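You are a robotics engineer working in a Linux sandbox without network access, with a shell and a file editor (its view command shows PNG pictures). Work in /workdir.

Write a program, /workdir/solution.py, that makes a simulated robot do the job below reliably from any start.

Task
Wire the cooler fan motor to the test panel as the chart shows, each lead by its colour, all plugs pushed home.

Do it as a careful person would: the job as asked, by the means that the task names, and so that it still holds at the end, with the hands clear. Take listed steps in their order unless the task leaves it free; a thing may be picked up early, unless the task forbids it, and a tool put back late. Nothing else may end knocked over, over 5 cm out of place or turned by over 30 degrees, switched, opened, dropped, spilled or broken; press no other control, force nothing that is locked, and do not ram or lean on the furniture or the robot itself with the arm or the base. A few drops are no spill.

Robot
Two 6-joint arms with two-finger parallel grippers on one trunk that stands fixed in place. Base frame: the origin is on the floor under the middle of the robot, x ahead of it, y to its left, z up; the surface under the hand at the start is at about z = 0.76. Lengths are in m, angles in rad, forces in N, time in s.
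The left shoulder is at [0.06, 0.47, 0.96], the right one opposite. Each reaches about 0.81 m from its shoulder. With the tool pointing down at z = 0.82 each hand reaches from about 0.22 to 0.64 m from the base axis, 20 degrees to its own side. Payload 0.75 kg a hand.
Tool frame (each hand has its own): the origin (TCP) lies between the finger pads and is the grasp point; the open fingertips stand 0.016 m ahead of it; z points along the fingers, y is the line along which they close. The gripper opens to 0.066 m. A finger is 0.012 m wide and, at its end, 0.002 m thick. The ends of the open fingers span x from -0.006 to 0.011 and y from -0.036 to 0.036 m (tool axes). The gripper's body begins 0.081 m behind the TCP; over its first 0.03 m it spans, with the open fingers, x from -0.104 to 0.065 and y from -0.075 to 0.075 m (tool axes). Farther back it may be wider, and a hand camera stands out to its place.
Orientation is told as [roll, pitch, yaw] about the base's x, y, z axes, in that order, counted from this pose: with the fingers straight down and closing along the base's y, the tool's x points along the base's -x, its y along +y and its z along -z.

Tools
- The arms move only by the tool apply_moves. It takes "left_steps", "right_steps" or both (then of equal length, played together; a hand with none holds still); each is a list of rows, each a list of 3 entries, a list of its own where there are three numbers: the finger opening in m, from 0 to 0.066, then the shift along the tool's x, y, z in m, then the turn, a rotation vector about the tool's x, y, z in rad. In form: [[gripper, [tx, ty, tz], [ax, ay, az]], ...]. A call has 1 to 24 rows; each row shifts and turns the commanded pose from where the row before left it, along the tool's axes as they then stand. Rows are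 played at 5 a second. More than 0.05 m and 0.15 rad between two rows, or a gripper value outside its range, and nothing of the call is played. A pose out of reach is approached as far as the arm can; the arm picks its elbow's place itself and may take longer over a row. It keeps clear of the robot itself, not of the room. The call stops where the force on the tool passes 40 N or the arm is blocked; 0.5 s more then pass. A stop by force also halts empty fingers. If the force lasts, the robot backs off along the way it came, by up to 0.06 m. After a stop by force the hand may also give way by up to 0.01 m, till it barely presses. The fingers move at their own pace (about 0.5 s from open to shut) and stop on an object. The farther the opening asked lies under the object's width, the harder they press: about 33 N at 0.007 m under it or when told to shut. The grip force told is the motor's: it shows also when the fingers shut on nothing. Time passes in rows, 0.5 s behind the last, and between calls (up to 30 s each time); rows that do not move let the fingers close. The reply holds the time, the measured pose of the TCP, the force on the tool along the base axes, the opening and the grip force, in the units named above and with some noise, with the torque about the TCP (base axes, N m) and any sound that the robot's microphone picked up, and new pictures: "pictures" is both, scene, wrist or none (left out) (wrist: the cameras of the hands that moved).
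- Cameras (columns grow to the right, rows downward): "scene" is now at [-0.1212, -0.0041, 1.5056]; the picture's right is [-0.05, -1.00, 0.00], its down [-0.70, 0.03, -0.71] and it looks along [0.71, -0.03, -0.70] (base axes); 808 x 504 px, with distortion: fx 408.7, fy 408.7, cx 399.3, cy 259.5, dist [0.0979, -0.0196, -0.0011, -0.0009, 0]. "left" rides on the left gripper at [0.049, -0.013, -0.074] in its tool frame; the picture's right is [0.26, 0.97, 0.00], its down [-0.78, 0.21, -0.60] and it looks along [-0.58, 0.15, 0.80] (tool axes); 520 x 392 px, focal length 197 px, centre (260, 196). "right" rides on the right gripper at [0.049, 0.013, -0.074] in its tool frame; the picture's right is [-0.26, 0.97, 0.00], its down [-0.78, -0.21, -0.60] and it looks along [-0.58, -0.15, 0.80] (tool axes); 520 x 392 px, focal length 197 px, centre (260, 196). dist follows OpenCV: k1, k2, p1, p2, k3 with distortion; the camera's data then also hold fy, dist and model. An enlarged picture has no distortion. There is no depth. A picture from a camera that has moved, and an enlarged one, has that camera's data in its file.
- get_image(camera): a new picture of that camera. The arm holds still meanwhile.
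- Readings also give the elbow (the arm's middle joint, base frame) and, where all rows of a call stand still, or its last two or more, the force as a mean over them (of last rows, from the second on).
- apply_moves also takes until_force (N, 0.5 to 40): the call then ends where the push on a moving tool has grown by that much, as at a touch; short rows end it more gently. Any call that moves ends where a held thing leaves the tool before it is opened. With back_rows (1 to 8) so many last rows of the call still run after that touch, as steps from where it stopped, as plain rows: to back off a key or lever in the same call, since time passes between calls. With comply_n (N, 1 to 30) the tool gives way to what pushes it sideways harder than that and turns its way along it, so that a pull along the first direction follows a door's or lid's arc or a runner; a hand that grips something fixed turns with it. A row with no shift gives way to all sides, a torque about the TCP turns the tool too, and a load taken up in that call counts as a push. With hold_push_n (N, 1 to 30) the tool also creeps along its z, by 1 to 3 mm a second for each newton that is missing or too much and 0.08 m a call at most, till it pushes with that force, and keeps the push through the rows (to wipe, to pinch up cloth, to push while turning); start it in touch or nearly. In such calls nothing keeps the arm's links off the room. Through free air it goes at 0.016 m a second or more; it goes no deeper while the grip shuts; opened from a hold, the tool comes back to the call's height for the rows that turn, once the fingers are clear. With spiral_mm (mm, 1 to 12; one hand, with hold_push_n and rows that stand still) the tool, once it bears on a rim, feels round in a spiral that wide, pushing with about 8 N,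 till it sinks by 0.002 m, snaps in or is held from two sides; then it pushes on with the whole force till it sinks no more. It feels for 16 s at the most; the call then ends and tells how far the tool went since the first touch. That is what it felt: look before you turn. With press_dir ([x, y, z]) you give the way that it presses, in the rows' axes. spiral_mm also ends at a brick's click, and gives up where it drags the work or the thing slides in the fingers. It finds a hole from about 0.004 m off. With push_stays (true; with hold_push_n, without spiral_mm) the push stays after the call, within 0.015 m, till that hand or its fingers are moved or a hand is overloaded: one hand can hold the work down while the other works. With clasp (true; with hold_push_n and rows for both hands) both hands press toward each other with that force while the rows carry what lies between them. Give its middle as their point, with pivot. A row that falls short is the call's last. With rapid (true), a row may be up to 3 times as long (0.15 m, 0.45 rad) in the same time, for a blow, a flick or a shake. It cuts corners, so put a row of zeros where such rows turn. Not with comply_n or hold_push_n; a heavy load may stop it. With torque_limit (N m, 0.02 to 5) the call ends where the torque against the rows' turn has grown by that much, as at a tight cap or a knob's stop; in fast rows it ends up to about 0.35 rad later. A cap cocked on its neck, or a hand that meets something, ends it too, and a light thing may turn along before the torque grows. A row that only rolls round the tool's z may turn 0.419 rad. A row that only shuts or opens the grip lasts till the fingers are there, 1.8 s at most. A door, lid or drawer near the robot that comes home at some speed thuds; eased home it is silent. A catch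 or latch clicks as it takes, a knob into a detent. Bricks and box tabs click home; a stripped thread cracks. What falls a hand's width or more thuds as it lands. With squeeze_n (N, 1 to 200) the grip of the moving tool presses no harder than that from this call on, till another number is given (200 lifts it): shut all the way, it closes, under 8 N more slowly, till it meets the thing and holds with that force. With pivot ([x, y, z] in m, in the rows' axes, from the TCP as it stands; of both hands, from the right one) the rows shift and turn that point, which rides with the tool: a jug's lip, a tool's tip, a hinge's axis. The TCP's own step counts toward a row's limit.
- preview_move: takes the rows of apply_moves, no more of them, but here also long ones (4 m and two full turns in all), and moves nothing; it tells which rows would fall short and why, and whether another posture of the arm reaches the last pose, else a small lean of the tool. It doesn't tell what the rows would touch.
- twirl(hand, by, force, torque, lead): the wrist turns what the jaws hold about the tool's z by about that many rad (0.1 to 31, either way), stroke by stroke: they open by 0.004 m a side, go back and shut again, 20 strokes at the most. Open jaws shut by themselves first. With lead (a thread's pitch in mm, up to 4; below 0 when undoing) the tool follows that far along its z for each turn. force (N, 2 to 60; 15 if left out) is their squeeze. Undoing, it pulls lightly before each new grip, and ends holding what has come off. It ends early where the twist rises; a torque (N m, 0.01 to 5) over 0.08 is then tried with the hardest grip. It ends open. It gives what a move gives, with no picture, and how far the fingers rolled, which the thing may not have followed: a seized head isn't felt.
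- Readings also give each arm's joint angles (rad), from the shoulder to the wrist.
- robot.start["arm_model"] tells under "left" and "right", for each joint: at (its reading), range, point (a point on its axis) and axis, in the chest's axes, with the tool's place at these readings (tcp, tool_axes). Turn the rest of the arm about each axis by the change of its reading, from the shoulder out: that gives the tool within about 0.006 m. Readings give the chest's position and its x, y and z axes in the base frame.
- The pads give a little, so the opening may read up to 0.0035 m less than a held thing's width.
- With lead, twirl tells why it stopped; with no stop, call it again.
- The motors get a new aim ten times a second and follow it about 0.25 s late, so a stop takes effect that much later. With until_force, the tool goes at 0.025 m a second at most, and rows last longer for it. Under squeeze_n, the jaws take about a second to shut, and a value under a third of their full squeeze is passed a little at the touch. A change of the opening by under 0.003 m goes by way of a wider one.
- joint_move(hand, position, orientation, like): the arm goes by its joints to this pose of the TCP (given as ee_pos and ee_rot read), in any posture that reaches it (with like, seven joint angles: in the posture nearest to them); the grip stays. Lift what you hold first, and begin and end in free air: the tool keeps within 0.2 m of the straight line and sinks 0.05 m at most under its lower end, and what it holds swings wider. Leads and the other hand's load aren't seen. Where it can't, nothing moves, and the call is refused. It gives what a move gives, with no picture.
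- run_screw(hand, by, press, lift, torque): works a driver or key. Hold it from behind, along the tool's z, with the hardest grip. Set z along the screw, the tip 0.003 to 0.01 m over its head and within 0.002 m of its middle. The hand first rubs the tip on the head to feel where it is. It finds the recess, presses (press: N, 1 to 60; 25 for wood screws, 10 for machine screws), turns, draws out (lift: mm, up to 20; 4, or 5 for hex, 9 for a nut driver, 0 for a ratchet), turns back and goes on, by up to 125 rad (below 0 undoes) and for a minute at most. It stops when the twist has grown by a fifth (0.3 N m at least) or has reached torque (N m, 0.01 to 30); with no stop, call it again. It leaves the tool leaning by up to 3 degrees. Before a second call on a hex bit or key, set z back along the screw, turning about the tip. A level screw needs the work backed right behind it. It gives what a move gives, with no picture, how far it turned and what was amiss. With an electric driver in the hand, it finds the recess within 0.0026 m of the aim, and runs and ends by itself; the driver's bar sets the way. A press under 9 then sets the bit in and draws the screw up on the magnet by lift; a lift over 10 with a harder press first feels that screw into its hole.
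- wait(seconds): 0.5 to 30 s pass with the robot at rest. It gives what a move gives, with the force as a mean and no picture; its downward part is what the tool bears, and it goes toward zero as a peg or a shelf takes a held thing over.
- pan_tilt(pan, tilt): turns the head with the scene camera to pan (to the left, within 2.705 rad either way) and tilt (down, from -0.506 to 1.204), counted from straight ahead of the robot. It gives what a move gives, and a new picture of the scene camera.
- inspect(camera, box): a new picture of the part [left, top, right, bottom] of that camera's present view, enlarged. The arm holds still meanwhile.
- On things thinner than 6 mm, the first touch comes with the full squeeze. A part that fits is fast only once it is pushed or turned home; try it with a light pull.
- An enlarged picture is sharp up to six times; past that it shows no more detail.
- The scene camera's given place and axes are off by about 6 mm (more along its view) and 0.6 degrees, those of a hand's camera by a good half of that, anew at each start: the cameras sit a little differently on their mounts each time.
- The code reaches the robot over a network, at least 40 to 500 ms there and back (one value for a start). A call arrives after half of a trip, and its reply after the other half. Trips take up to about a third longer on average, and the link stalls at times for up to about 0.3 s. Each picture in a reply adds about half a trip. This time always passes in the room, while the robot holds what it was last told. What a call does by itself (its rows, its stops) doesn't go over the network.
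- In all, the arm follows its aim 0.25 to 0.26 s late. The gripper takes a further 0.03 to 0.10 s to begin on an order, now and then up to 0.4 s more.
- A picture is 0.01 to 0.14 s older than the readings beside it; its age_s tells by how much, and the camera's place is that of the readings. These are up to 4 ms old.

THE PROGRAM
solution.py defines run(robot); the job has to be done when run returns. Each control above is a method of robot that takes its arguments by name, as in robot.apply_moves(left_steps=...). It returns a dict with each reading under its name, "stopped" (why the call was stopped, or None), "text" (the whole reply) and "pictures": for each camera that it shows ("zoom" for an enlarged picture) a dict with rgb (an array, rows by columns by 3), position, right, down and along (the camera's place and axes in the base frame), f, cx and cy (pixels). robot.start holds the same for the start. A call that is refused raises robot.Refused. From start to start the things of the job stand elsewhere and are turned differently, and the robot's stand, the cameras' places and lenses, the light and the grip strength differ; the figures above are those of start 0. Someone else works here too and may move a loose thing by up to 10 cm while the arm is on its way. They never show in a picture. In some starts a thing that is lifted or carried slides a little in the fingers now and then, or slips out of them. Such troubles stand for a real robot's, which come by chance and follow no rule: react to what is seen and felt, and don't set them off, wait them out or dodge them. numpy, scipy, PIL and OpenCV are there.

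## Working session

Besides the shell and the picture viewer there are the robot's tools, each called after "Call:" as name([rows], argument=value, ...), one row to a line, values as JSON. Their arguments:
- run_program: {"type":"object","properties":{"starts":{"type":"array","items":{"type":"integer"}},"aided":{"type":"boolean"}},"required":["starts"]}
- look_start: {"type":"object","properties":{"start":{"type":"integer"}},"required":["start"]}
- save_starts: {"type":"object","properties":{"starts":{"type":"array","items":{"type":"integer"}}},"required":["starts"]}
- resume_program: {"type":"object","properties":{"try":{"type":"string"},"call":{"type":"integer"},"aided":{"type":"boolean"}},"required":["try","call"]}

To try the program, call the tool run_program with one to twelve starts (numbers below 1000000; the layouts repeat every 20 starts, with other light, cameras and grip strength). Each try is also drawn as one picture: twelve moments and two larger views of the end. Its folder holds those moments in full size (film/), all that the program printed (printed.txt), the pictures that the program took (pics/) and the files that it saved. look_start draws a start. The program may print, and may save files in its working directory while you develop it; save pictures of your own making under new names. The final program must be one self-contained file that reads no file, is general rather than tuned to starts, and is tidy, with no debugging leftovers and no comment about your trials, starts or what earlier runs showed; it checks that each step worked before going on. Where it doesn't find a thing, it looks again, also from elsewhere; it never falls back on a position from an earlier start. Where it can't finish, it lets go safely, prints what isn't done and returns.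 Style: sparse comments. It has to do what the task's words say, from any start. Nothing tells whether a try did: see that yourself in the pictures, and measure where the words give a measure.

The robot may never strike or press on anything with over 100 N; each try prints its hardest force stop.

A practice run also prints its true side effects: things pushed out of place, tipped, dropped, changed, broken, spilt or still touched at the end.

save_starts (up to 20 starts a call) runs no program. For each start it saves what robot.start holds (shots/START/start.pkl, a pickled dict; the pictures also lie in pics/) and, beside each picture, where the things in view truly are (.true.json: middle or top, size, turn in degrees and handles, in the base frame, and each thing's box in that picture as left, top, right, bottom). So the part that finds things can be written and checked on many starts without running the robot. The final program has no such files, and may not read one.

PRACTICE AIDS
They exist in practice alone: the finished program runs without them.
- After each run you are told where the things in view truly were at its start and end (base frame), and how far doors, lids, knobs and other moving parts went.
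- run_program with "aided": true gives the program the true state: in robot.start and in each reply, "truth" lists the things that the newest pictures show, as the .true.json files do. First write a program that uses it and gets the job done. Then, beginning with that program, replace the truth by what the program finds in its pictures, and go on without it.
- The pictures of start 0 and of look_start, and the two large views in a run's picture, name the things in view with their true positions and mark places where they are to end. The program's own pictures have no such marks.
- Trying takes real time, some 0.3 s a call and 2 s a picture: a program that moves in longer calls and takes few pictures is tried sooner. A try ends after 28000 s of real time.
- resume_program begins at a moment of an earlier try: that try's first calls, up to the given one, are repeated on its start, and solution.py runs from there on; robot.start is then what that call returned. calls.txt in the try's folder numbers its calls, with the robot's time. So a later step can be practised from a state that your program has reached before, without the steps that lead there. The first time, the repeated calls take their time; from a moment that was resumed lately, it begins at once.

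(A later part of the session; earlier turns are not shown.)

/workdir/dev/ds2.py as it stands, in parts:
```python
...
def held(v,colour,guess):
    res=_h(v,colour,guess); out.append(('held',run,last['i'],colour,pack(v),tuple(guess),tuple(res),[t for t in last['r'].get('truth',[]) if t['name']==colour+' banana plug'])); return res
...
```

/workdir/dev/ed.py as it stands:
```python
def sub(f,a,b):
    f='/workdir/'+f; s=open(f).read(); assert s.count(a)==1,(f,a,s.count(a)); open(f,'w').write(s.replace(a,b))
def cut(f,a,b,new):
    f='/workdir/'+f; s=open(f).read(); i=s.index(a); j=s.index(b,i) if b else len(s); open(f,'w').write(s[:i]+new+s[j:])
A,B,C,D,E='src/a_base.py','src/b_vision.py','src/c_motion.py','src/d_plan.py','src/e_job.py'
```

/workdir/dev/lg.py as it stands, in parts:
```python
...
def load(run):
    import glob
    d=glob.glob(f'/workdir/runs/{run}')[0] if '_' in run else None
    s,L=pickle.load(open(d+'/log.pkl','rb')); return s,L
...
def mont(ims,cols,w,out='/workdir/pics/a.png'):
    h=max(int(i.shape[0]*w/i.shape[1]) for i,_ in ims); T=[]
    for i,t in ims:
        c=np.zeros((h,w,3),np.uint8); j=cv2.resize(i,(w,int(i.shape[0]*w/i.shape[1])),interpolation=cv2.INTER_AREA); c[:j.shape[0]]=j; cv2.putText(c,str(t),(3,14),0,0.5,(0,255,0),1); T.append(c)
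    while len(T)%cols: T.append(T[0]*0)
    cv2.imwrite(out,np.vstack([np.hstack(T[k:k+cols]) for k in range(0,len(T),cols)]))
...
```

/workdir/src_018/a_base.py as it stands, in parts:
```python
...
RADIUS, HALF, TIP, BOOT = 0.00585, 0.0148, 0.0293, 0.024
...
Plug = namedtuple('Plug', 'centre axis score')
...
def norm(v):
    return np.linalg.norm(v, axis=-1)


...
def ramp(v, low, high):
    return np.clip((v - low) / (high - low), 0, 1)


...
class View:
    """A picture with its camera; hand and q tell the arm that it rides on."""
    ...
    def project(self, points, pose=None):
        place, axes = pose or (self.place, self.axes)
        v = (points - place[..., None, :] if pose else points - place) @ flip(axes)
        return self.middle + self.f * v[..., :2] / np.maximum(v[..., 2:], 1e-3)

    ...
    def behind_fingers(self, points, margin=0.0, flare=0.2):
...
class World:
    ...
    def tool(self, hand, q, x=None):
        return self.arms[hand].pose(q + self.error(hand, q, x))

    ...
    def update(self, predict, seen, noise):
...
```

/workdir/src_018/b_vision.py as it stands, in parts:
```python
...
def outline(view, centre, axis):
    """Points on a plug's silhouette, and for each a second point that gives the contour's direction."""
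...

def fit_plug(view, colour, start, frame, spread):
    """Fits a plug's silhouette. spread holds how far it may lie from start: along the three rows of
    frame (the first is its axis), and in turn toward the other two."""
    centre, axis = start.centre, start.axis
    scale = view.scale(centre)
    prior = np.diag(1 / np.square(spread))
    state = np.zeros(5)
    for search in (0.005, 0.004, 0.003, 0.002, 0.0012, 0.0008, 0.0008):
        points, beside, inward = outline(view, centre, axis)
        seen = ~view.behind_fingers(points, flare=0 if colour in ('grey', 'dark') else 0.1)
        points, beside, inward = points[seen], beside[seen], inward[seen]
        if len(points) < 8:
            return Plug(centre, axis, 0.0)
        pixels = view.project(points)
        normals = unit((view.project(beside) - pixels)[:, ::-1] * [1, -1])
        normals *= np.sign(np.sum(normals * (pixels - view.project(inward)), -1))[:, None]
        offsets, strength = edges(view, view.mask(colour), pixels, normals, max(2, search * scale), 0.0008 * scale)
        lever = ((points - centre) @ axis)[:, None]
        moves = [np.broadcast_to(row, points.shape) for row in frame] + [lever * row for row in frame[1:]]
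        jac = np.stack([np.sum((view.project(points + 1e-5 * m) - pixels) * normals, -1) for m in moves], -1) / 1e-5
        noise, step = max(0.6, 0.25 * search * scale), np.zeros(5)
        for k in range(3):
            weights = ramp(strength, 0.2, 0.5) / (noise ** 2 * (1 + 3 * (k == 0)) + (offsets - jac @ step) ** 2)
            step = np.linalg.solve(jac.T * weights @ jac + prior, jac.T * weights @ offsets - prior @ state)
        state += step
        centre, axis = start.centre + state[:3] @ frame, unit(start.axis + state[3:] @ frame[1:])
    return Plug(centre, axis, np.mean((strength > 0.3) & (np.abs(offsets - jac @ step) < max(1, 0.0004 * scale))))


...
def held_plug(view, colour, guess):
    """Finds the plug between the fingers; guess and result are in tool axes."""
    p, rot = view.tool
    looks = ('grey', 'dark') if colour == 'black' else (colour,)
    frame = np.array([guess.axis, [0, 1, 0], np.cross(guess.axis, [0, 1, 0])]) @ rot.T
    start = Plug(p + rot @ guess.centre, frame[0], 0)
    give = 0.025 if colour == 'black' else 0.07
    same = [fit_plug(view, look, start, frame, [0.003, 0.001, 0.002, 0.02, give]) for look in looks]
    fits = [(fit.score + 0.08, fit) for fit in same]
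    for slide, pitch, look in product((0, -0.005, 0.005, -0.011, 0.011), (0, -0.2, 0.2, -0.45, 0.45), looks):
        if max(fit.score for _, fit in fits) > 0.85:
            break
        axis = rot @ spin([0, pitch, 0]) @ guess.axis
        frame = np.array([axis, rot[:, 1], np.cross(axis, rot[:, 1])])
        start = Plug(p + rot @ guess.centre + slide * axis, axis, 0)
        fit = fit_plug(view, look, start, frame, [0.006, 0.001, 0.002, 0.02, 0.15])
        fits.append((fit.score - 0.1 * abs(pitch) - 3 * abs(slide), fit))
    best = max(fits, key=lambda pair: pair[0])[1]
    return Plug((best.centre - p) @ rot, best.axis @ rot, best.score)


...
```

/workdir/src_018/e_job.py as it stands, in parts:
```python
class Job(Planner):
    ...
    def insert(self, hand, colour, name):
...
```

View /workdir/pics/a.png

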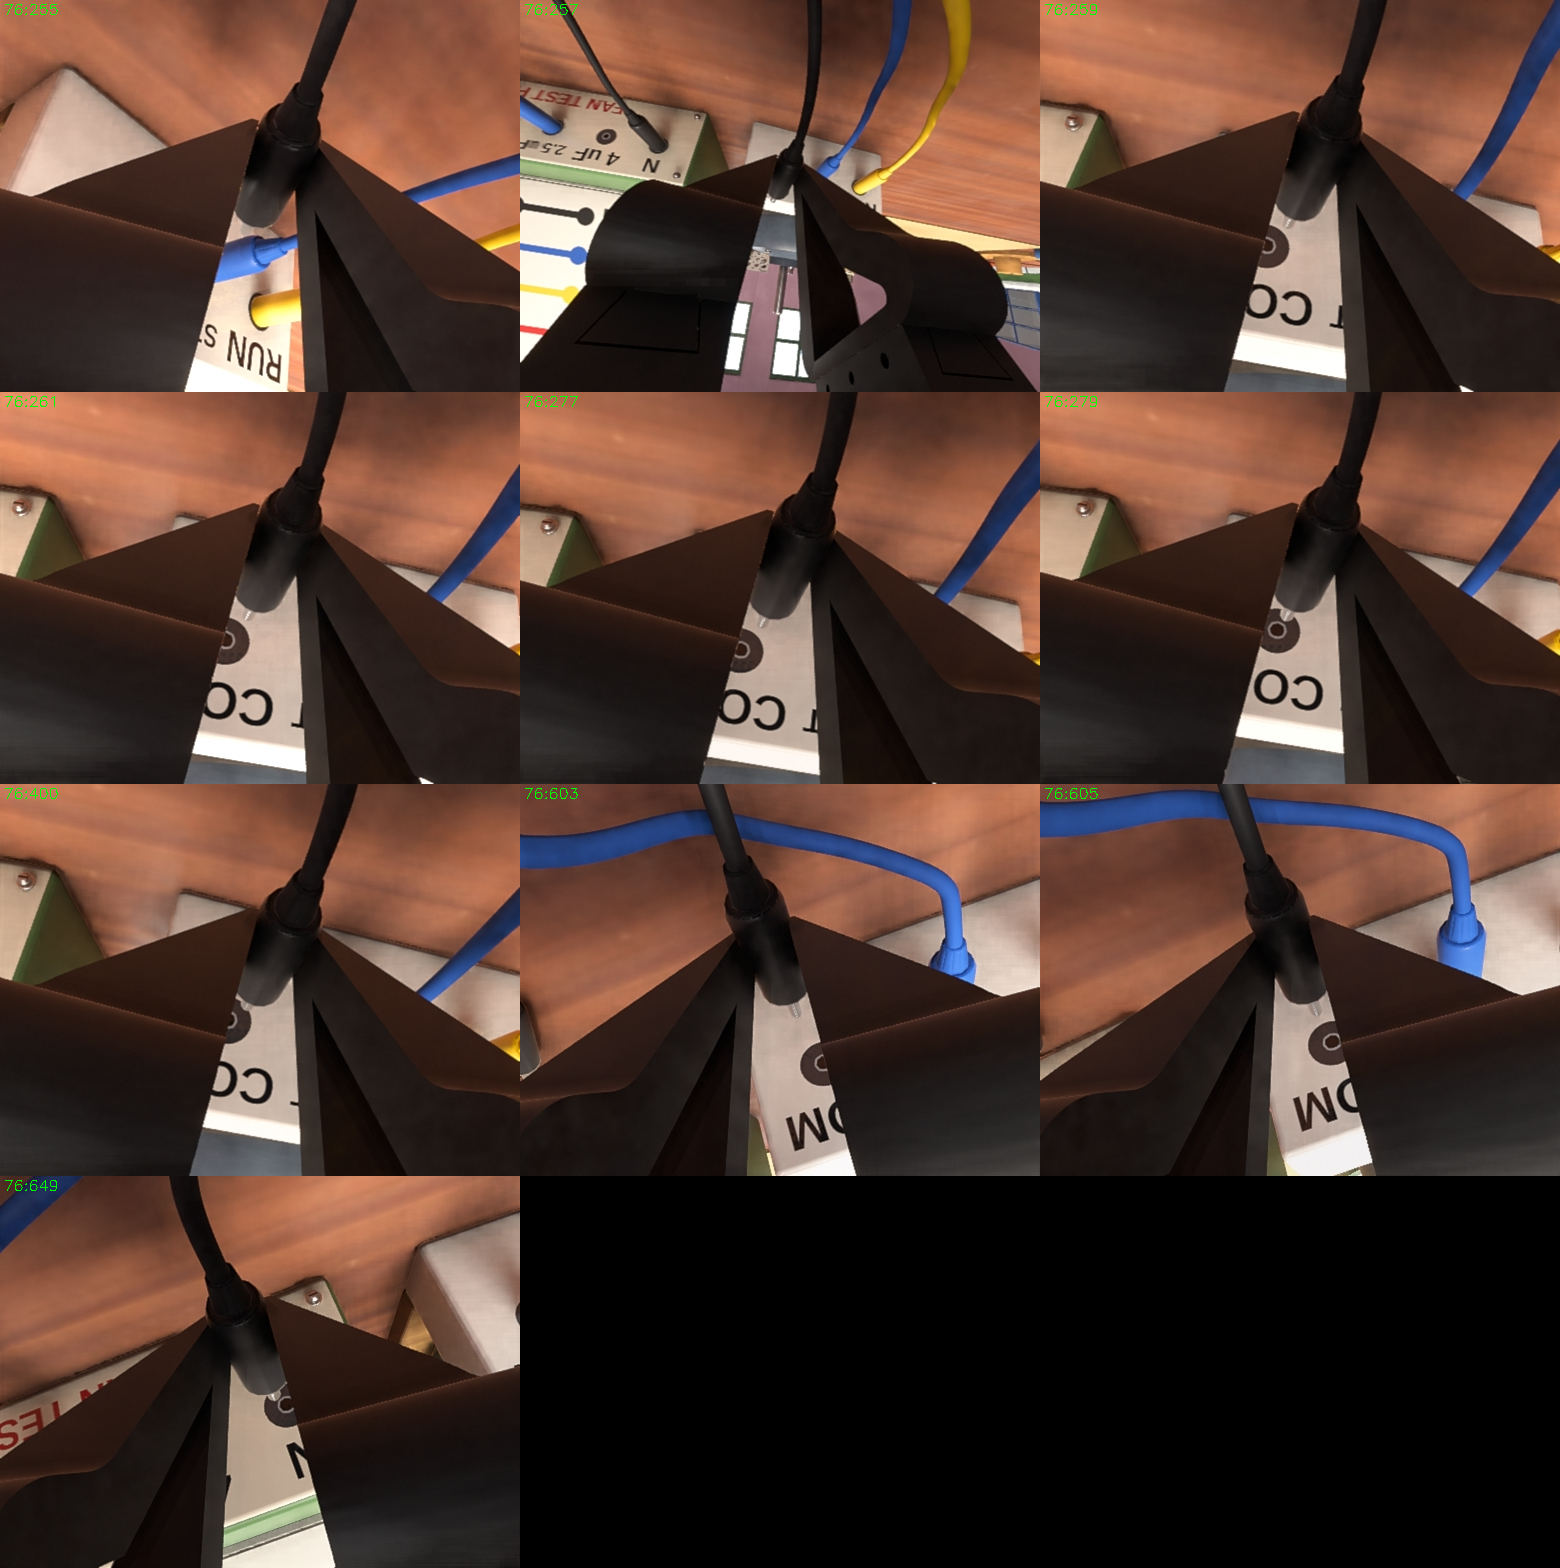

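```bash
cd /workdir && sleep 420; cat /tmp/ds.log | grep start; cat > dev/g7.py <<'EOF'
import sys,pickle,glob,time; import numpy as np
exec(''.join(open('src/'+f).read() for f in ('a_base.py','b_vision.py')))
G=np.array([0.002,0,0.011])
for f in sorted(glob.glob('dev/ds_01[6-9]*.pkl')):
    o=[]
    for kind,run,i,colour,v,guess,res,T in pickle.load(open(f,'rb')):
        if kind!='held' or not T or colour[:3] not in sys.argv[1]: continue
        guess=Plug(*guess); fit=Plug(*res); p,rot=v['tool']
        off=lambda h:1e3*(h.centre-G)@np.array([h.axis[2],0,-h.axis[0]])
        t=min(T,key=lambda t:norm(np.array(t['centre'])-p))
        if guess.score==0: o.append('\n   %s %s%d g%.1f:'%(colour[:3],v['hand'][0],i,off(guess))); n=0
        n+=1
        if n>5: continue
        true=np.radians(t['tilt']-90); tipz=t['centre'][2]+0.0313*np.sin(true)
        o.append('[o%.1f p%+.0f z%+.1f]'%(off(fit),np.degrees(np.arcsin((rot@fit.axis)[2])-true),1e3*((p+rot@(fit.centre+TIP*fit.axis))[2]-tipz)))
    print(f[7:18],' '.join(o))
EOF
python3 dev/g7.py bla | cut -c1-150
```

```text
018_start62 49
018_start76 81
018_start63 43
018_start64 51
018_start65 42
018_start69 40
018_start70 41
016_start41 
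   bla r244 g3.5: [o2.7 p-1 z-2.6] 
   bla r260 g3.5: [o2.8 p+2 z+0.2] [o2.3 p+1 z-0.3] 
   bla r307 g2.6: [o2.9 p-1 z-1.2] [o3.4 p-1 z-1.6] [o3.2 p-1 z-1.1] 
   bla r361 g2.6: [o1.3 p-2 z-1.1] [o2.2 p-1 z-1.1] [o2.6 p+1 z-0.6] 
   bla r416 g2.6: [o2.8 p-2 z-1.2] [o3.8 p-1 z-1.0] [o4.2 p+0 z-0.9]
016_start42 
   bla r227 g3.0: [o3.6 p+2 z-1.2] [o3.1 p+1 z-1.2] [o2.3 p+1 z-0.5] 
   bla l273 g1.5: [o0.2 p-1 z-1.1] [o0.2 p-1 z-0.3] [o0.5 p-1 z-0.4]
016_start43 
   bla r200 g2.5: [o1.1 p-0 z+1.0] [o0.9 p-2 z+1.2] [o1.8 p-2 z+0.1] 
   bla l259 g2.1: [o1.7 p-0 z-1.4] [o2.4 p+1 z-0.9] [o2.7 p+1 z-1.1]
016_start44 
   bla r197 g2.7: [o3.5 p-1 z-2.2] 
   bla r214 g2.7: [o1.8 p-1 z-0.8] [o2.6 p+0 z-0.4] 
   bla l249 g2.0: [o6.7 p-0 z+0.7] [o7.2 p+0 z+0.3] [o7.9 p+1 z-0.9]
016_start45 
   bla r440 g2.7: [o1.5 p-8 z-6.7] [o5.3 p+1 z-2.1] [o4.2 p+1 z-0.9] 
   bla l501 g3.5: [o2.9 p-3 z-1.6] [o3.2 p-4 z-2.6] [o3.1 p-4 z-2.4]
016_start46 
   bla r200 g2.6: [o0.8 p-1 z-0.6] [o2.0 p-1 z-0.8] [o2.3 p-1 z-0.6] 
   bla l248 g3.1: [o2.7 p+0 z-0.0] [o3.0 p+1 z+0.3] [o4.7 p+3 z-0.8]
016_start49 
   bla r220 g2.6: [o3.9 p+2 z+0.4] [o4.9 p+2 z-1.4] [o5.3 p+4 z-0.6] 
   bla l275 g0.7: [o0.7 p-1 z-0.6] [o0.5 p-1 z-0.6] [o0.8 p-1 z-0.6]
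016_start50 
   bla r199 g2.7: [o3.3 p-17 z-9.5] 
   bla r216 g2.7: [o2.0 p-0 z-1.6] [o2.0 p-1 z-1.4] [o2.8 p-0 z-1.2] 
   bla l264 g2.1: [o2.4 p+4 z-0.1] [o2.1 p+4 z+0.3] [o2.0 p+3 z-0.3]
016_start53 
   bla r211 g2.6: [o0.3 p+1 z+0.2] [o0.1 p-3 z-1.9] [o0.8 p-1 z-0.6] 
   bla l259 g2.1: [o0.3 p+0 z-0.4] [o0.9 p+0 z+0.0] [o1.0 p+1 z+0.1]
016_start54 
   bla r199 g3.1: [o0.8 p-0 z+1.8] [o1.6 p-0 z-0.7] [o1.3 p-0 z-1.0] 
   bla l245 g2.1: [o-0.5 p+0 z-0.1] [o-0.5 p+1 z+0.3] [o-0.5 p-1 z-0.3]
016_start55 
   bla r202 g2.7: [o1.7 p-1 z-1.6] [o2.0 p-1 z+0.2] [o3.1 p+1 z-0.3] 
   bla l253 g0.7: [o0.7 p+3 z-1.1] [o0.0 p+2 z-0.9] [o-0.1 p+1 z+0.0]
016_start56 
   bla r470 g2.7: [o0.5 p-2 z-2.0] [o-0.3 p-15 z-8.3] [o3.1 p-8 z-7.0] [o1.9 p-8 z-5.2] [o1.8 p-9 z-6.2] 
   bla l535 g2.1: [o2.7 p+0 z-0.5] [o2.7 p-0 z-1.7] [o2.7 p+0 z-1.5] 
   bla r598 g2.1: [o2.2 p+5 z-0.5] [o3.6 p+5 z-1.4] [o3.5 p+5 z-1.2] [o2.3 p+1 z-1.9] [o1.6 p+1 z-1.8]
018_start62 
   bla r209 g2.6: [o3.2 p+4 z+0.3] [o3.6 p+3 z-0.4] [o3.8 p+3 z-0.7] 
   bla l266 g2.6: [o3.3 p-10 z-3.5] 
   bla l276 g2.6: [o6.1 p-3 z-1.1] [o5.9 p-1 z-0.7] 
   bla l306 g2.7: [o0.3 p+0 z+3.1] 
   bla l324 g2.6: [o1.0 p+0 z+0.2] [o1.6 p+0 z+0.2] [o1.7 p+0 z-1.2]
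018_start63 
   bla r186 g2.5: [o0.7 p-0 z+1.2] [o0.8 p-0 z+0.2] [o0.8 p+0 z-0.2] 
   bla l230 g1.6: [o0.7 p+3 z+1.0] [o0.3 p+1 z-0.4] [o0.2 p+1 z-0.6]
018_start64 
   bla r300 g2.7: [o1.8 p-0 z+0.3] [o2.6 p+0 z+0.1] [o3.2 p+1 z-1.3] 
   bla l345 g3.5: [o3.5 p+1 z-0.5] [o2.4 p-2 z-1.1] [o2.7 p-2 z-1.5]
018_start65 
   bla r210 g2.6: [o0.7 p-2 z-1.8] [o0.8 p-2 z+0.1] [o2.0 p-3 z-2.2] 
   bla l252 g2.5: [o1.3 p+0 z-1.0] [o1.3 p+1 z+0.1] [o1.5 p+1 z-0.6]
018_start69 
   bla r179 g2.6: [o5.2 p-2 z-5.4] [o4.8 p+5 z-0.8] [o4.4 p+5 z-1.0] 
   bla l232 g0.7: [o0.6 p+0 z-0.1] [o-0.1 p+0 z-0.2] [o0.2 p-0 z-0.5]
018_start70 
   bla r199 g2.6: [o3.3 p-0 z+0.6] [o4.0 p-1 z-0.4] [o3.9 p+0 z-0.1] 
   bla l241 g2.1: [o1.0 p-0 z-0.7] [o1.7 p+0 z-1.2] [o1.8 p+0 z-1.2]
018_start76 
   bla r203 g2.6: [o1.1 p-1 z-2.4] [o1.9 p-9 z-5.9] [o2.8 p-2 z-2.7] 
   bla l255 g2.1: [o1.9 p-0 z-1.1] [o1.7 p-5 z-5.3] [o2.8 p-5 z-3.2] [o4.0 p-7 z-8.3] [o2.3 p-5 z-5.5] 
   bla l394 g2.6: [o2.8 p+2 z-0.4] [o2.2 p-6 z-4.6] [o2.0 p-6 z-4.0] [o1.8 p-8 z-4.9] [o2.3 p-5 z-4.5] 
   bla r553 g2.6: [o2.6 p-14 z-8.8] [o3.4 p-13 z-8.6] [o4.1 p-13 z-8.3] [o4.0 p-11 z-7.5] [o5.4 p+0 z-2.6] 
   bla r645 g2.6: [o0.2 p-7 z-3.4] [o1.0 p-7 z-4.2] [o1.4 p-6 z-4.3] [o2.6 p-0 z-1.7] [o2.7 p-1 z-3.1]
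```

```bash
cd /workdir && cat > dev/g8.py <<'EOF'
import sys,pickle,glob,time; import numpy as np
sys.path.insert(0,'dev'); from lg import mont
exec(''.join(open('src/'+f).read() for f in ('a_base.py','b_vision.py')))
def unpack(d):
    v=View.__new__(View); v.__dict__=dict(d,image=d['image'].astype(np.float32),masks={}); return v
def draw(v,fit,tag,gain=1.0):
    p,rot=v.tool; im=np.clip(255*(v.image/255)**0.55,0,255).astype(np.uint8)[:,:,::-1]; K=2
    c=v.project(p+rot@fit.centre); x0,y0=int(np.clip(c[0]-100,0,320)),int(np.clip(c[1]-130,0,392-240))
    im=cv2.resize(im[y0:y0+240,x0:x0+200],None,fx=K,fy=K,interpolation=cv2.INTER_CUBIC)
    pts=outline(v,p+rot@fit.centre,rot@fit.axis)[0]; seen=~v.behind_fingers(pts,flare=0)
    for (a,b),s in zip((v.project(pts)-[x0,y0]+.5)*K,seen): cv2.circle(im,(int(a),int(b)),2,(0,255,0) if s else (0,0,255),-1)
    a,b=(v.project(p+rot@(fit.centre+TIP*fit.axis))-[x0,y0]+.5)*K; cv2.circle(im,(int(a),int(b)),4,(255,255,0),1)
    return im,tag
if __name__=='__main__':
    ims=[]
    for a in sys.argv[1:]:
        if '_' in a: D=pickle.load(open(f'dev/ds_{a}.pkl','rb')); continue
        for kind,run,i,colour,v,guess,res,T in D:
            if kind=='held' and i==int(a):
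                v=unpack(v); fit=Plug(*res); t=min(T,key=lambda t:norm(np.array(t['centre'])-v.tool[0]))
                ims.append(draw(v,fit,'%s:%d e%.0f s%.2f'%(run[-2:],i,np.degrees(np.arcsin((v.tool[1]@fit.axis)[2]))-(t['tilt']-90),fit.score)))
    mont(ims,4,400)
EOF
python3 dev/g8.py 018_start76 255 259 277 398 553 563 645 649 016_start56 016_start50 199 016_start45 440 018_start62 266 018_start69 183
```

```text
(no output)
```

View /workdir/pics/a.png

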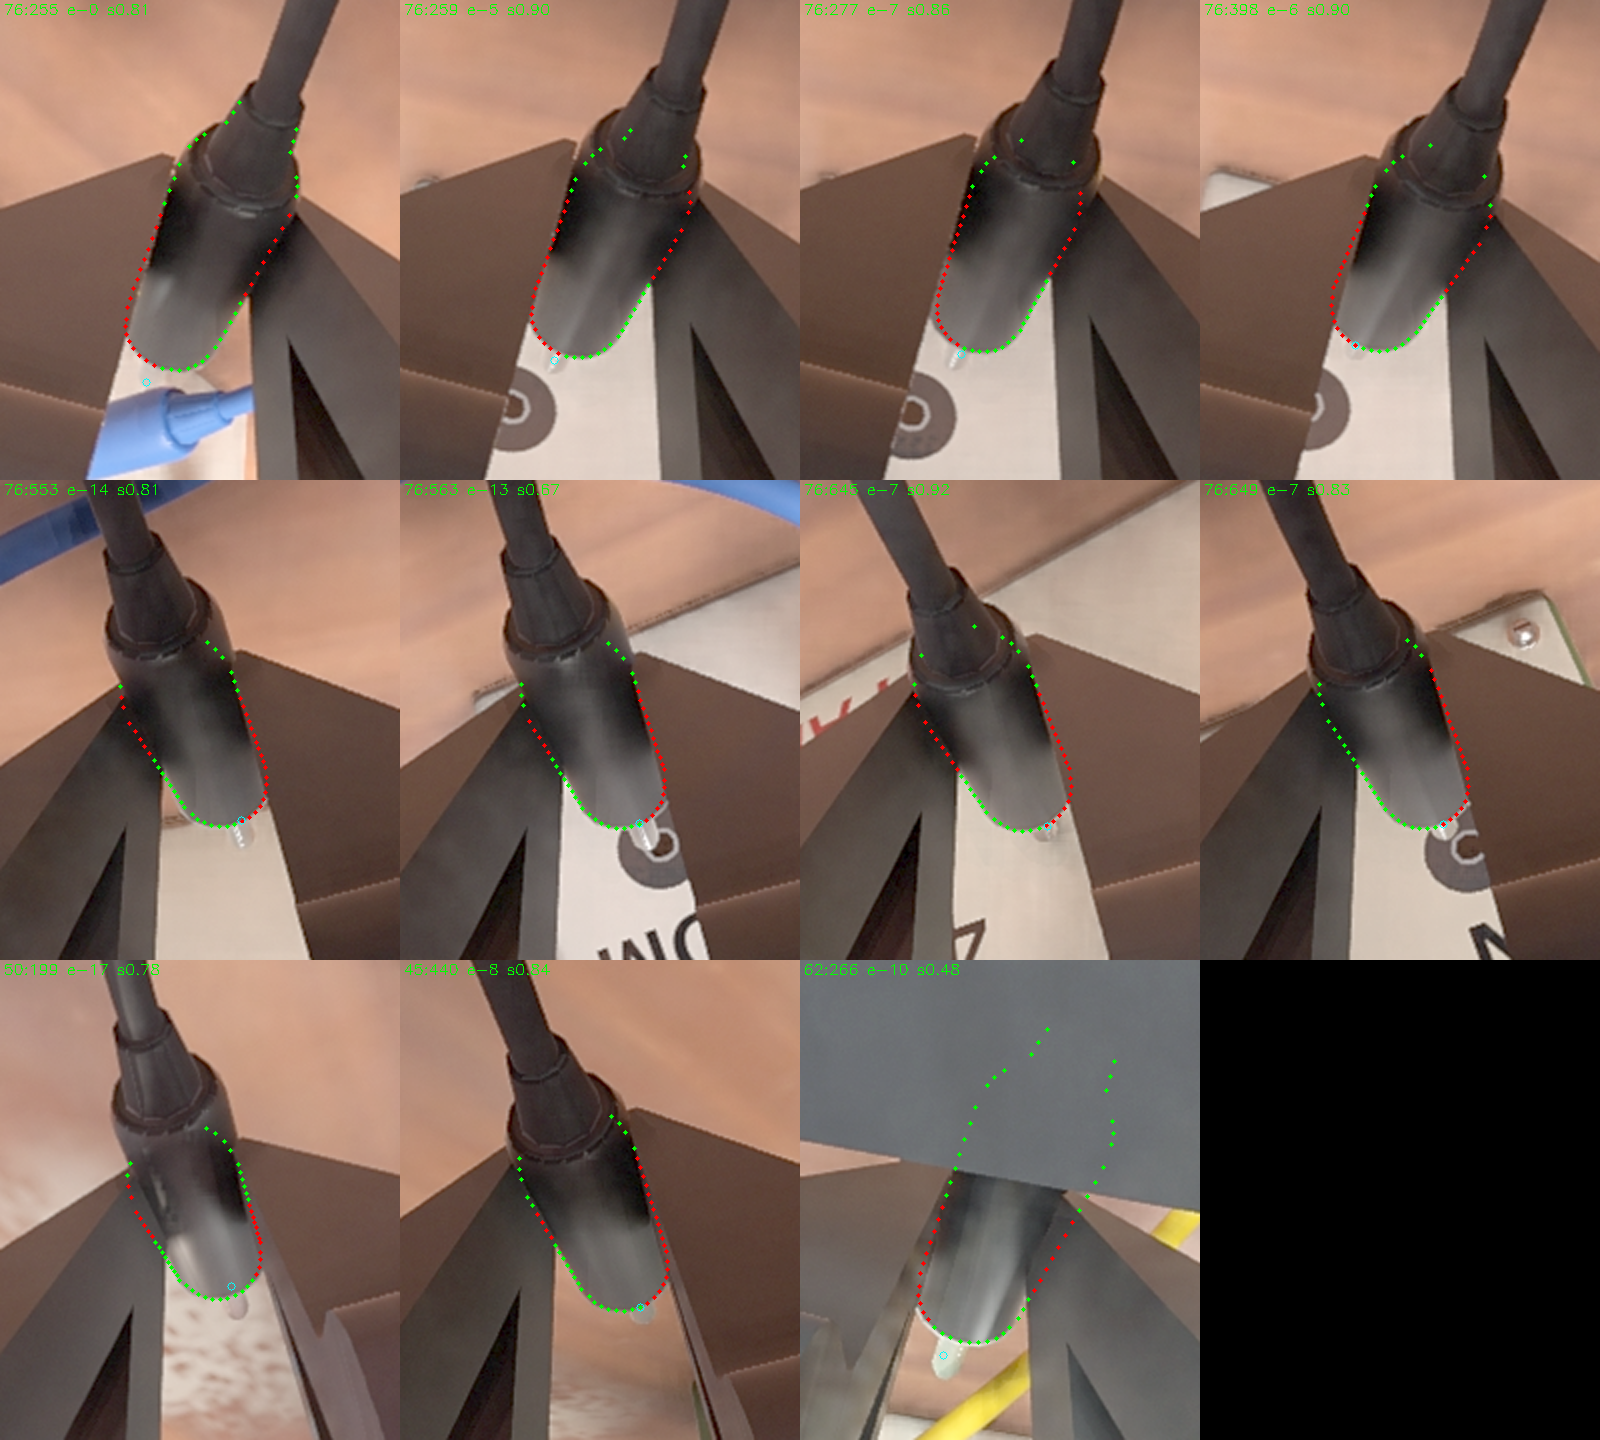

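```bash
cd /workdir && cat > dev/g6.py <<'EOF'
import sys,pickle,glob,time; import numpy as np
src=''.join(open('src/'+f).read() for f in ('a_base.py','b_vision.py'))
SC="    return Plug(centre, axis, np.mean((strength > 0.3) & (np.abs(offsets - jac @ step) < max(1, 0.0004 * scale))))"
variants={
 'base':[],
 'tail':[(SC,"""    good, rear = (strength > 0.3) & (np.abs(offsets - jac @ step) < max(1, 0.0004 * scale)), lever[:, 0] < -0.011
    return Plug(centre, axis, (good.mean() + good[rear].sum() / max(rear.sum(), 12)) / 2)""")],
 'g5':[("0.025 if colour == 'black'","0.05 if colour == 'black'")],
 'g7':[("0.025 if colour == 'black'","0.07 if colour == 'black'")],
 'x8':[("for _, fit in fits) > 0.85","for _, fit in fits) > 0.8")],
}
for name in sys.argv[2:]:
    s=src
    for part in name.split('+'):
        for a,b in variants[part]: assert a in s,a; s=s.replace(a,b)
    G={}; exec(s,G); globals().update({k:v for k,v in G.items() if not k.startswith('__')})
    def unpack(d):
        v=View.__new__(View); v.__dict__=dict(d,image=d['image'].astype(np.float32),masks={}); return v
    E=[];o=[];S=[];Z=[];t0=time.time()
    for f in sorted(glob.glob('dev/ds_01[5-9]*.pkl')+glob.glob('dev/ds_02*.pkl')):
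        for kind,run,i,colour,v,guess,res,T in pickle.load(open(f,'rb')):
            if kind!='held' or colour not in sys.argv[1] or not T: continue
            v=unpack(v); guess=Plug(*guess)
            if guess.score==0: held=guess; o.append('|'+run[-2:]+':'); n=0
            n+=1
            if n>5: continue
            p,rot=v.tool; t=min(T,key=lambda t:norm(np.array(t['centre'])-p))
            if norm(np.array(t['centre'])-p)>0.03: continue
            fit=held_plug(v,colour,held)
            if fit.score>max(0.5,min(held.score-0.15,0.7)): held=fit
            true=np.radians(t['tilt']-90); e=np.degrees(np.arcsin((rot@held.axis)[2])-true); z=1e3*((p+rot@(held.centre+TIP*held.axis))[2]-t['centre'][2]-0.0313*np.sin(true))
            o.append('%.0f'%e); S.append(fit.score)
            if n>1: E.append(e); Z.append(z)
    E=np.array(E); Z=np.array(Z); Z0=Z-np.median(Z)
    print(name,len(E),'t%.0f score %.2f p10 %.2f pitch mean %.1f med|e| %.1f >2.5: %d >4: %d; z med %.1f >1.5: %d >2.5: %d'%(time.time()-t0,np.mean(S),np.percentile(S,10),E.mean(),np.median(abs(E)),(abs(E)>2.5).sum(),(abs(E)>4).sum(),np.median(Z),(abs(Z0)>1.5).sum(),(abs(Z0)>2.5).sum()),' '.join(o).replace('-0','0'),flush=True)
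EOF
export OMP_NUM_THREADS=1 OPENBLAS_NUM_THREADS=1; (python3 dev/g6.py black base tail+g5 > /tmp/a.log &  python3 dev/g6.py black tail > /tmp/b.log; wait); cat /tmp/a.log /tmp/b.log
```

```text
base 133 t174 score 0.77 p10 0.62 pitch mean -0.9 med|e| 1.1 >2.5: 35 >4: 25; z med -0.9 >1.5: 27 >2.5: 18 |21: -1 0 -1 0 0 |21: 2 1 2 |21: 5 |22: 0 2 3 |22: 0 0 0 |26: 2 |26: 0 -1 -1 |26: 1 1 2 |29: -1 0 1 |29: 0 0 0 |33: -1 -1 0 |33: 0 0 -1 |36: 4 2 2 2 2 |36: 1 0 -1 |36: -2 |36: -2 -1 -11 |36: 1 1 0 |36: -1 -1 0 |41: -1 |41: 2 2 |41: -1 -1 -1 |41: -2 -1 1 |41: -2 -1 0 |42: 2 1 1 |42: -1 -1 -1 |43: 0 -2 -2 |43: 0 1 1 |44: 0 |44: -1 0 |44: 0 0 1 |45: -8 1 1 |45: -3 -4 -4 |46: -1 -1 -1 |46: 0 1 3 |49: 2 2 4 |49: -1 -1 -1 |50: -17 |50: 0 -1 0 |50: 4 4 3 |53: 1 -3 -1 |53: 0 0 1 |54: 0 0 0 |54: 0 1 -1 |55: -1 -1 1 |55: 3 2 1 |56: -2 -15 -8 -8 -9 |56: 0 0 0 |56: 5 5 5 1 1 |62: 4 3 3 |62: -6 |62: -3 -1 |62: 0 |62: 0 0 0 |63: 0 0 0 |63: 3 1 1 |64: 0 0 1 |64: 1 -2 -2 |65: -2 -3 -3 |65: 0 1 1 |69: -2 5 5 |69: 0 0 0 |70: 0 -1 0 |70: 0 0 0 |76: -1 -9 -2 |76: 0 -5 -5 -7 -5 |76: 2 -6 -6 -8 -5 |76: -14 -13 -13 -11 0 |76: -7 -7 -6 0 -1
tail+g5 137 t122 score 0.79 p10 0.60 pitch mean 0.4 med|e| 0.8 >2.5: 33 >4: 12; z med -0.8 >1.5: 20 >2.5: 7 |21: -1 -2 -1 0 0 |21: 1 1 1 |21: 5 |22: 1 1 3 |22: 0 0 1 |26: 2 |26: 0 -1 0 |26: 0 1 2 |29: -2 0 1 |29: 0 0 0 |33: 0 0 1 |33: 0 0 0 |36: 4 2 2 4 4 |36: 1 0 -1 |36: -2 |36: 13 0 1 |36: -1 1 0 |36: -1 0 0 |41: -1 |41: 0 0 |41: -1 -1 0 |41: 0 0 0 |41: -1 0 1 |42: 0 0 1 |42: -1 -2 -2 |43: 1 -1 -2 |43: 0 1 2 |44: 1 |44: -1 1 |44: 0 1 1 |45: -1 3 6 |45: -2 -3 4 |46: 0 0 0 |46: 0 2 3 |49: 2 2 4 |49: 0 -1 0 |50: 2 |50: 0 0 1 |50: 4 4 3 |53: 3 0 0 |53: 1 1 2 |54: 3 0 0 |54: 1 1 -1 |55: 0 0 1 |55: 1 0 1 |56: 0 -2 -1 -2 -9 |56: 0 -1 0 |56: 3 5 4 3 25 |61: 1 -1 -1 |61: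 4 3 2 |62: 4 2 2 |62: -6 |62: -1 1 |62: 5 |62: 1 1 0 |63: 0 0 0 |63: 1 0 -1 |64: 0 -2 0 |64: 1 2 3 |65: -1 -1 -3 |65: 2 2 1 |69: 3 3 4 |69: 1 1 0 |70: 0 -1 1 |70: -1 0 0 |76: 1 -1 0 |76: 1 1 -4 -5 -6 |76: 0 1 -4 -4 4 |76: -2 -6 -8 -9 -3 |76: -1 2 2 3 4
tail 133 t122 score 0.80 p10 0.64 pitch mean 0.0 med|e| 0.8 >2.5: 26 >4: 12; z med -0.8 >1.5: 16 >2.5: 9 |21: -1 -1 -1 0 0 |21: 2 1 2 |21: 5 |22: 0 -1 0 |22: 0 0 0 |26: 2 |26: 0 -1 -1 |26: 0 0 1 |29: -1 0 1 |29: 0 0 0 |33: -1 -1 0 |33: 0 0 -1 |36: 4 2 2 2 2 |36: 1 0 -1 |36: -1 |36: 12 0 -10 |36: 1 1 0 |36: -1 -1 0 |41: -1 |41: 0 0 |41: -1 -1 -1 |41: -2 -1 -1 |41: -2 -1 0 |42: 2 1 1 |42: -1 -2 -2 |43: 4 0 -1 |43: 0 1 1 |44: 1 |44: -1 0 |44: 0 0 1 |45: -1 1 5 |45: -2 -3 -6 |46: -1 -1 -1 |46: 0 1 2 |49: 2 2 4 |49: -1 -1 -1 |50: 2 |50: 0 -1 0 |50: 4 4 3 |53: 3 -1 0 |53: 0 0 1 |54: 3 2 1 |54: 0 1 -1 |55: -1 -1 0 |55: 3 2 1 |56: 0 -2 -9 -2 -4 |56: 0 0 0 |56: 5 5 5 6 5 |62: 4 3 2 |62: -6 |62: -3 -1 |62: 5 |62: 0 0 0 |63: 0 0 0 |63: 3 1 0 |64: 0 0 2 |64: 1 2 2 |65: -1 -1 1 |65: 2 0 0 |69: 3 3 4 |69: 0 0 0 |70: 0 -1 0 |70: 0 0 0 |76: 1 0 0 |76: 2 0 -4 -4 -3 |76: 2 0 -4 -7 -6 |76: -2 -2 -2 -1 -1 |76: -7 -7 3 3 4
```

```bash
cd /workdir && cat > /tmp/e.py <<'EOF'
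from ed import *
sub(B,"    return Plug(centre, axis, np.mean((strength > 0.3) & (np.abs(offsets - jac @ step) < max(1, 0.0004 * scale))))",
"""    good, rear = (strength > 0.3) & (np.abs(offsets - jac @ step) < max(1, 0.0004 * scale)), lever[:, 0] < -0.011
    return Plug(centre, axis, (1 - tail) * good.mean() + tail * good[rear].sum() / max(rear.sum(), 12))""")
sub(B,"def fit_plug(view, colour, start, frame, spread):","def fit_plug(view, colour, start, frame, spread, tail=0.0):")
sub(B,"and in turn toward the other two.\"\"\"","and in turn toward the other two. tail is the rear end's share of the score.\"\"\"")
sub(B,"0.002, 0.02, give])","0.002, 0.02, give], 0.5)")
sub(B,"0.002, 0.02, 0.15])\n        fits","0.002, 0.02, 0.15], 0.5)\n        fits")
EOF
PYTHONPATH=dev python3 /tmp/e.py; cat > dev/g9.py <<'EOF'
exec(open('dev/g8.py').read().split("if __name__")[0])
ims=[]
for a in sys.argv[1:]:
    for kind,run,i,colour,v,guess,res,T in pickle.load(open(f'dev/ds_{a}.pkl','rb')):
        if kind!='held' or colour!='black' or not T: continue
        v=unpack(v); guess=Plug(*guess)
        if guess.score==0: held=guess; n=0
        n+=1
        if n>4: continue
        p,rot=v.tool; t=min(T,key=lambda t:norm(np.array(t['centre'])-p)); fit=held_plug(v,colour,held)
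        if fit.score>max(0.5,min(held.score-0.15,0.7)): held=fit
        e=np.degrees(np.arcsin((rot@held.axis)[2]))-(t['tilt']-90)
        if abs(e)>3.5: ims.append(draw(v,held,'%s:%d e%.0f s%.2f p%.0f'%(run[-2:],i,e,fit.score,np.degrees(np.arcsin(held.axis[2])))))
mont(ims[:15],5,330)
EOF
python3 dev/g9.py 018_start76 016_start56 015_start36 016_start45 016_start50 018_start69
```

```text
(no output)
```

View /workdir/pics/a.png

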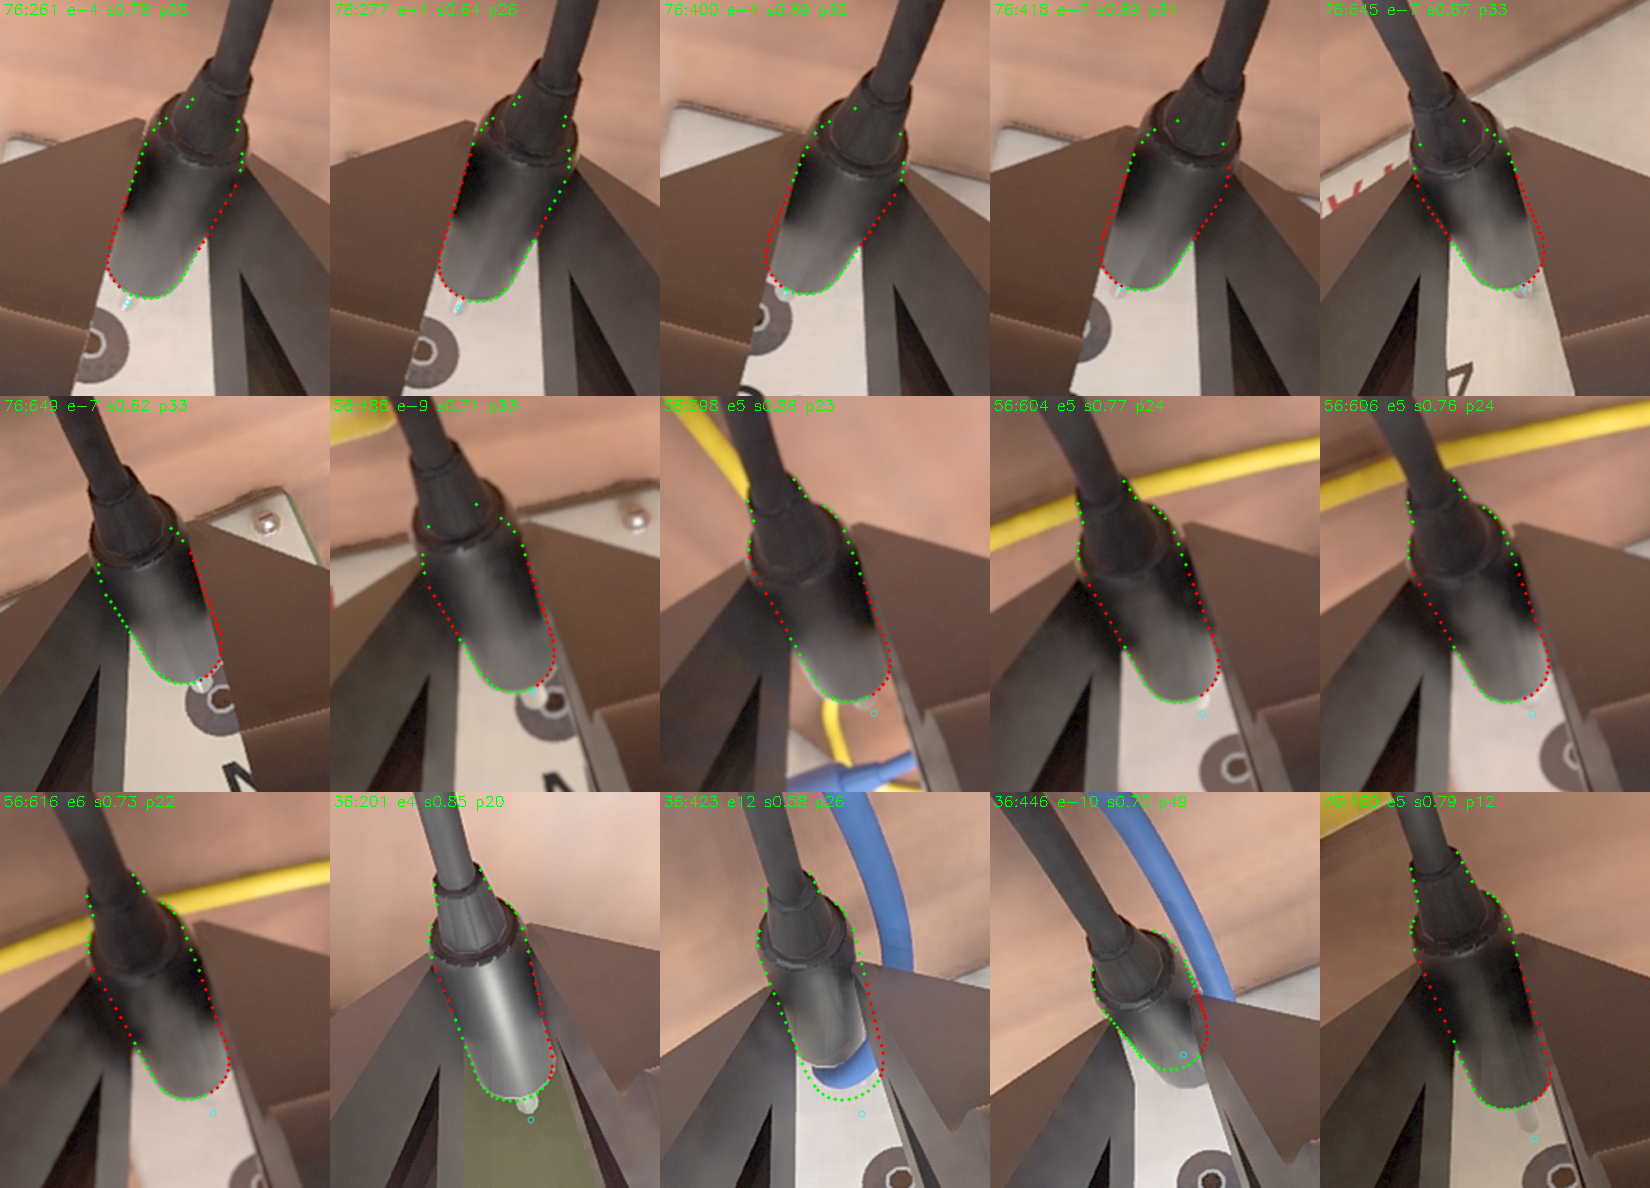

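```bash
cd /workdir && cat > /tmp/e.py <<'EOF'
from ed import *
cut('dev/g6.py',"SC=","for name in","""M="        return ramp(np.abs(tint), 0.24, 0.12) * (ramp(top, 235, 105) if colour == 'grey' else ramp(top, 140, 65))"
variants={
 'base':[],
 'm1':[(M,"        return np.maximum(ramp(np.abs(tint), 0.24, 0.12) * (ramp(top, 235, 105) if colour == 'grey' else ramp(top, 140, 65)), ramp(top, 115, 70))")],
 'm2':[(M,"        return ramp(np.abs(tint), 0.24, 0.12) * ramp(top, 235, 105) if colour == 'grey' else ramp(top, 140, 65)")],
 'm3':[(M,"        return np.maximum(ramp(np.abs(tint), 0.24, 0.12) * ramp(top, 235, 105), ramp(top, 115, 70)) if colour == 'grey' else ramp(top, 140, 65)")],
 'm4':[(M,"        return np.maximum(ramp(np.abs(tint), 0.24, 0.12) * ramp(top, 235, 105) * (colour == 'grey'), ramp(top / np.percentile(top[:len(top) // 3], 60), 0.75, 0.4))")],
 'g5':[("0.025 if colour == 'black'","0.05 if colour == 'black'")],
 'g7':[("0.025 if colour == 'black'","0.07 if colour == 'black'")],
 'x8':[("for _, fit in fits) > 0.85","for _, fit in fits) > 0.8")],
}
""")
EOF
PYTHONPATH=dev python3 /tmp/e.py; export OMP_NUM_THREADS=1 OPENBLAS_NUM_THREADS=1; (python3 dev/g6.py black m1 m2 > /tmp/a.log &  python3 dev/g6.py black m3 m4 > /tmp/b.log; wait); cat /tmp/a.log /tmp/b.log | cut -c1-130
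```

```text
m1 137 t167 score 0.79 p10 0.63 pitch mean 0.1 med|e| 0.8 >2.5: 15 >4: 5; z med -0.5 >1.5: 5 >2.5: 2 |21: -1 -4 -3 -1 -1 |21: 2 1 
m2 137 t156 score 0.81 p10 0.68 pitch mean 0.2 med|e| 0.8 >2.5: 13 >4: 3; z med -0.5 >1.5: 5 >2.5: 2 |21: -1 -1 -1 0 0 |21: 1 1 1 
m3 137 t184 score 0.79 p10 0.62 pitch mean -0.0 med|e| 0.9 >2.5: 18 >4: 6; z med -0.5 >1.5: 6 >2.5: 3 |21: -1 -4 -3 -1 -1 |21: 2 1
m4 137 t168 score 0.81 p10 0.70 pitch mean 0.1 med|e| 0.8 >2.5: 17 >4: 5; z med -0.5 >1.5: 6 >2.5: 3 |21: -1 -4 -3 -1 -1 |21: 1 1 
```

```bash
cd /workdir && cat /tmp/a.log | tail -1 | cut -c100-; cat > /tmp/e.py <<'EOF'
from ed import *
sub('dev/g6.py"'[:-1]," 'g5':"," 'm5':[(M,\"        return ramp(np.abs(tint), 0.24, 0.12) * ramp(top, 235, 105) if colour == 'grey' else ramp(top / np.percentile(top[:len(top) // 3], 60), 0.85, 0.4)\")],\n 'g4':[(\"0.025 if colour == 'black'\",\"0.04 if colour == 'black'\")],\n 'g5':")
EOF
PYTHONPATH=dev python3 /tmp/e.py; export OMP_NUM_THREADS=1 OPENBLAS_NUM_THREADS=1; (python3 dev/g6.py black m5 m2+g7 > /tmp/a.log &  python3 dev/g6.py black m2+g4 m5+g4 > /tmp/b.log; wait); cat /tmp/a.log /tmp/b.log | cut -c1-110
```

```text
2 |21: -1 -1 -1 0 0 |21: 1 1 1 |21: 5 |22: 0 -1 0 |22: 0 0 0 |26: 2 |26: 0 -1 -1 |26: 0 1 1 |29: -1 1 1 |29: 0 0 0 |33: -1 -1 0 |33: -1 -1 -1 |36: 4 2 1 1 0 |36: 1 0 -1 |36: -2 |36: 12 3 -9 |36: 1 1 0 |36: -1 -1 0 |41: -1 |41: 0 0 |41: -2 -1 -1 |41: -2 -1 -1 |41: -2 -1 -1 |42: 1 3 2 |42: -1 -1 0 |43: 0 -2 -2 |43: -1 0 1 |44: 0 |44: -1 0 |44: 0 0 0 |45: -1 0 -1 |45: 1 0 0 |46: -1 -1 -1 |46: 0 1 1 |49: 0 0 0 |49: -1 -1 -1 |50: -1 |50: 0 -2 -1 |50: 2 2 2 |53: 0 -3 -2 |53: 0 0 0 |54: 3 3 3 |54: 0 1 0 |55: -1 -1 0 |55: 2 2 1 |56: 1 -1 1 1 0 |56: 0 0 0 |56: 6 4 4 3 3 |61: 3 3 2 |61: 4 3 3 |62: -1 -1 -1 |62: -6 |62: -4 -1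 |62: 1 |62: 0 0 0 |63: 0 0 0 |63: 2 1 0 |64: -1 0 0 |64: 0 2 1 |65: -2 -1 -2 |65: 0 0 0 |69: 0 1 2 |69: 0 0 0 |70: -1 -1 0 |70: 0 0 0 |76: 1 0 0 |76: 1 2 1 2 2 |76: 2 1 1 1 1 |76: -2 -1 -1 -1 0 |76: 0 1 0 1 0
m5 137 t157 score 0.82 p10 0.67 pitch mean 0.1 med|e| 0.8 >2.5: 12 >4: 4; z med -0.6 >1.5: 6 >2.5: 3 |21: -1 -
m2+g7 137 t162 score 0.81 p10 0.68 pitch mean 0.6 med|e| 0.7 >2.5: 12 >4: 3; z med -0.6 >1.5: 6 >2.5: 2 |21: -
m2+g4 137 t165 score 0.81 p10 0.67 pitch mean 0.3 med|e| 0.6 >2.5: 13 >4: 1; z med -0.5 >1.5: 5 >2.5: 2 |21: -
m5+g4 137 t145 score 0.82 p10 0.67 pitch mean 0.2 med|e| 0.6 >2.5: 9 >4: 2; z med -0.5 >1.5: 6 >2.5: 3 |21: -1
```

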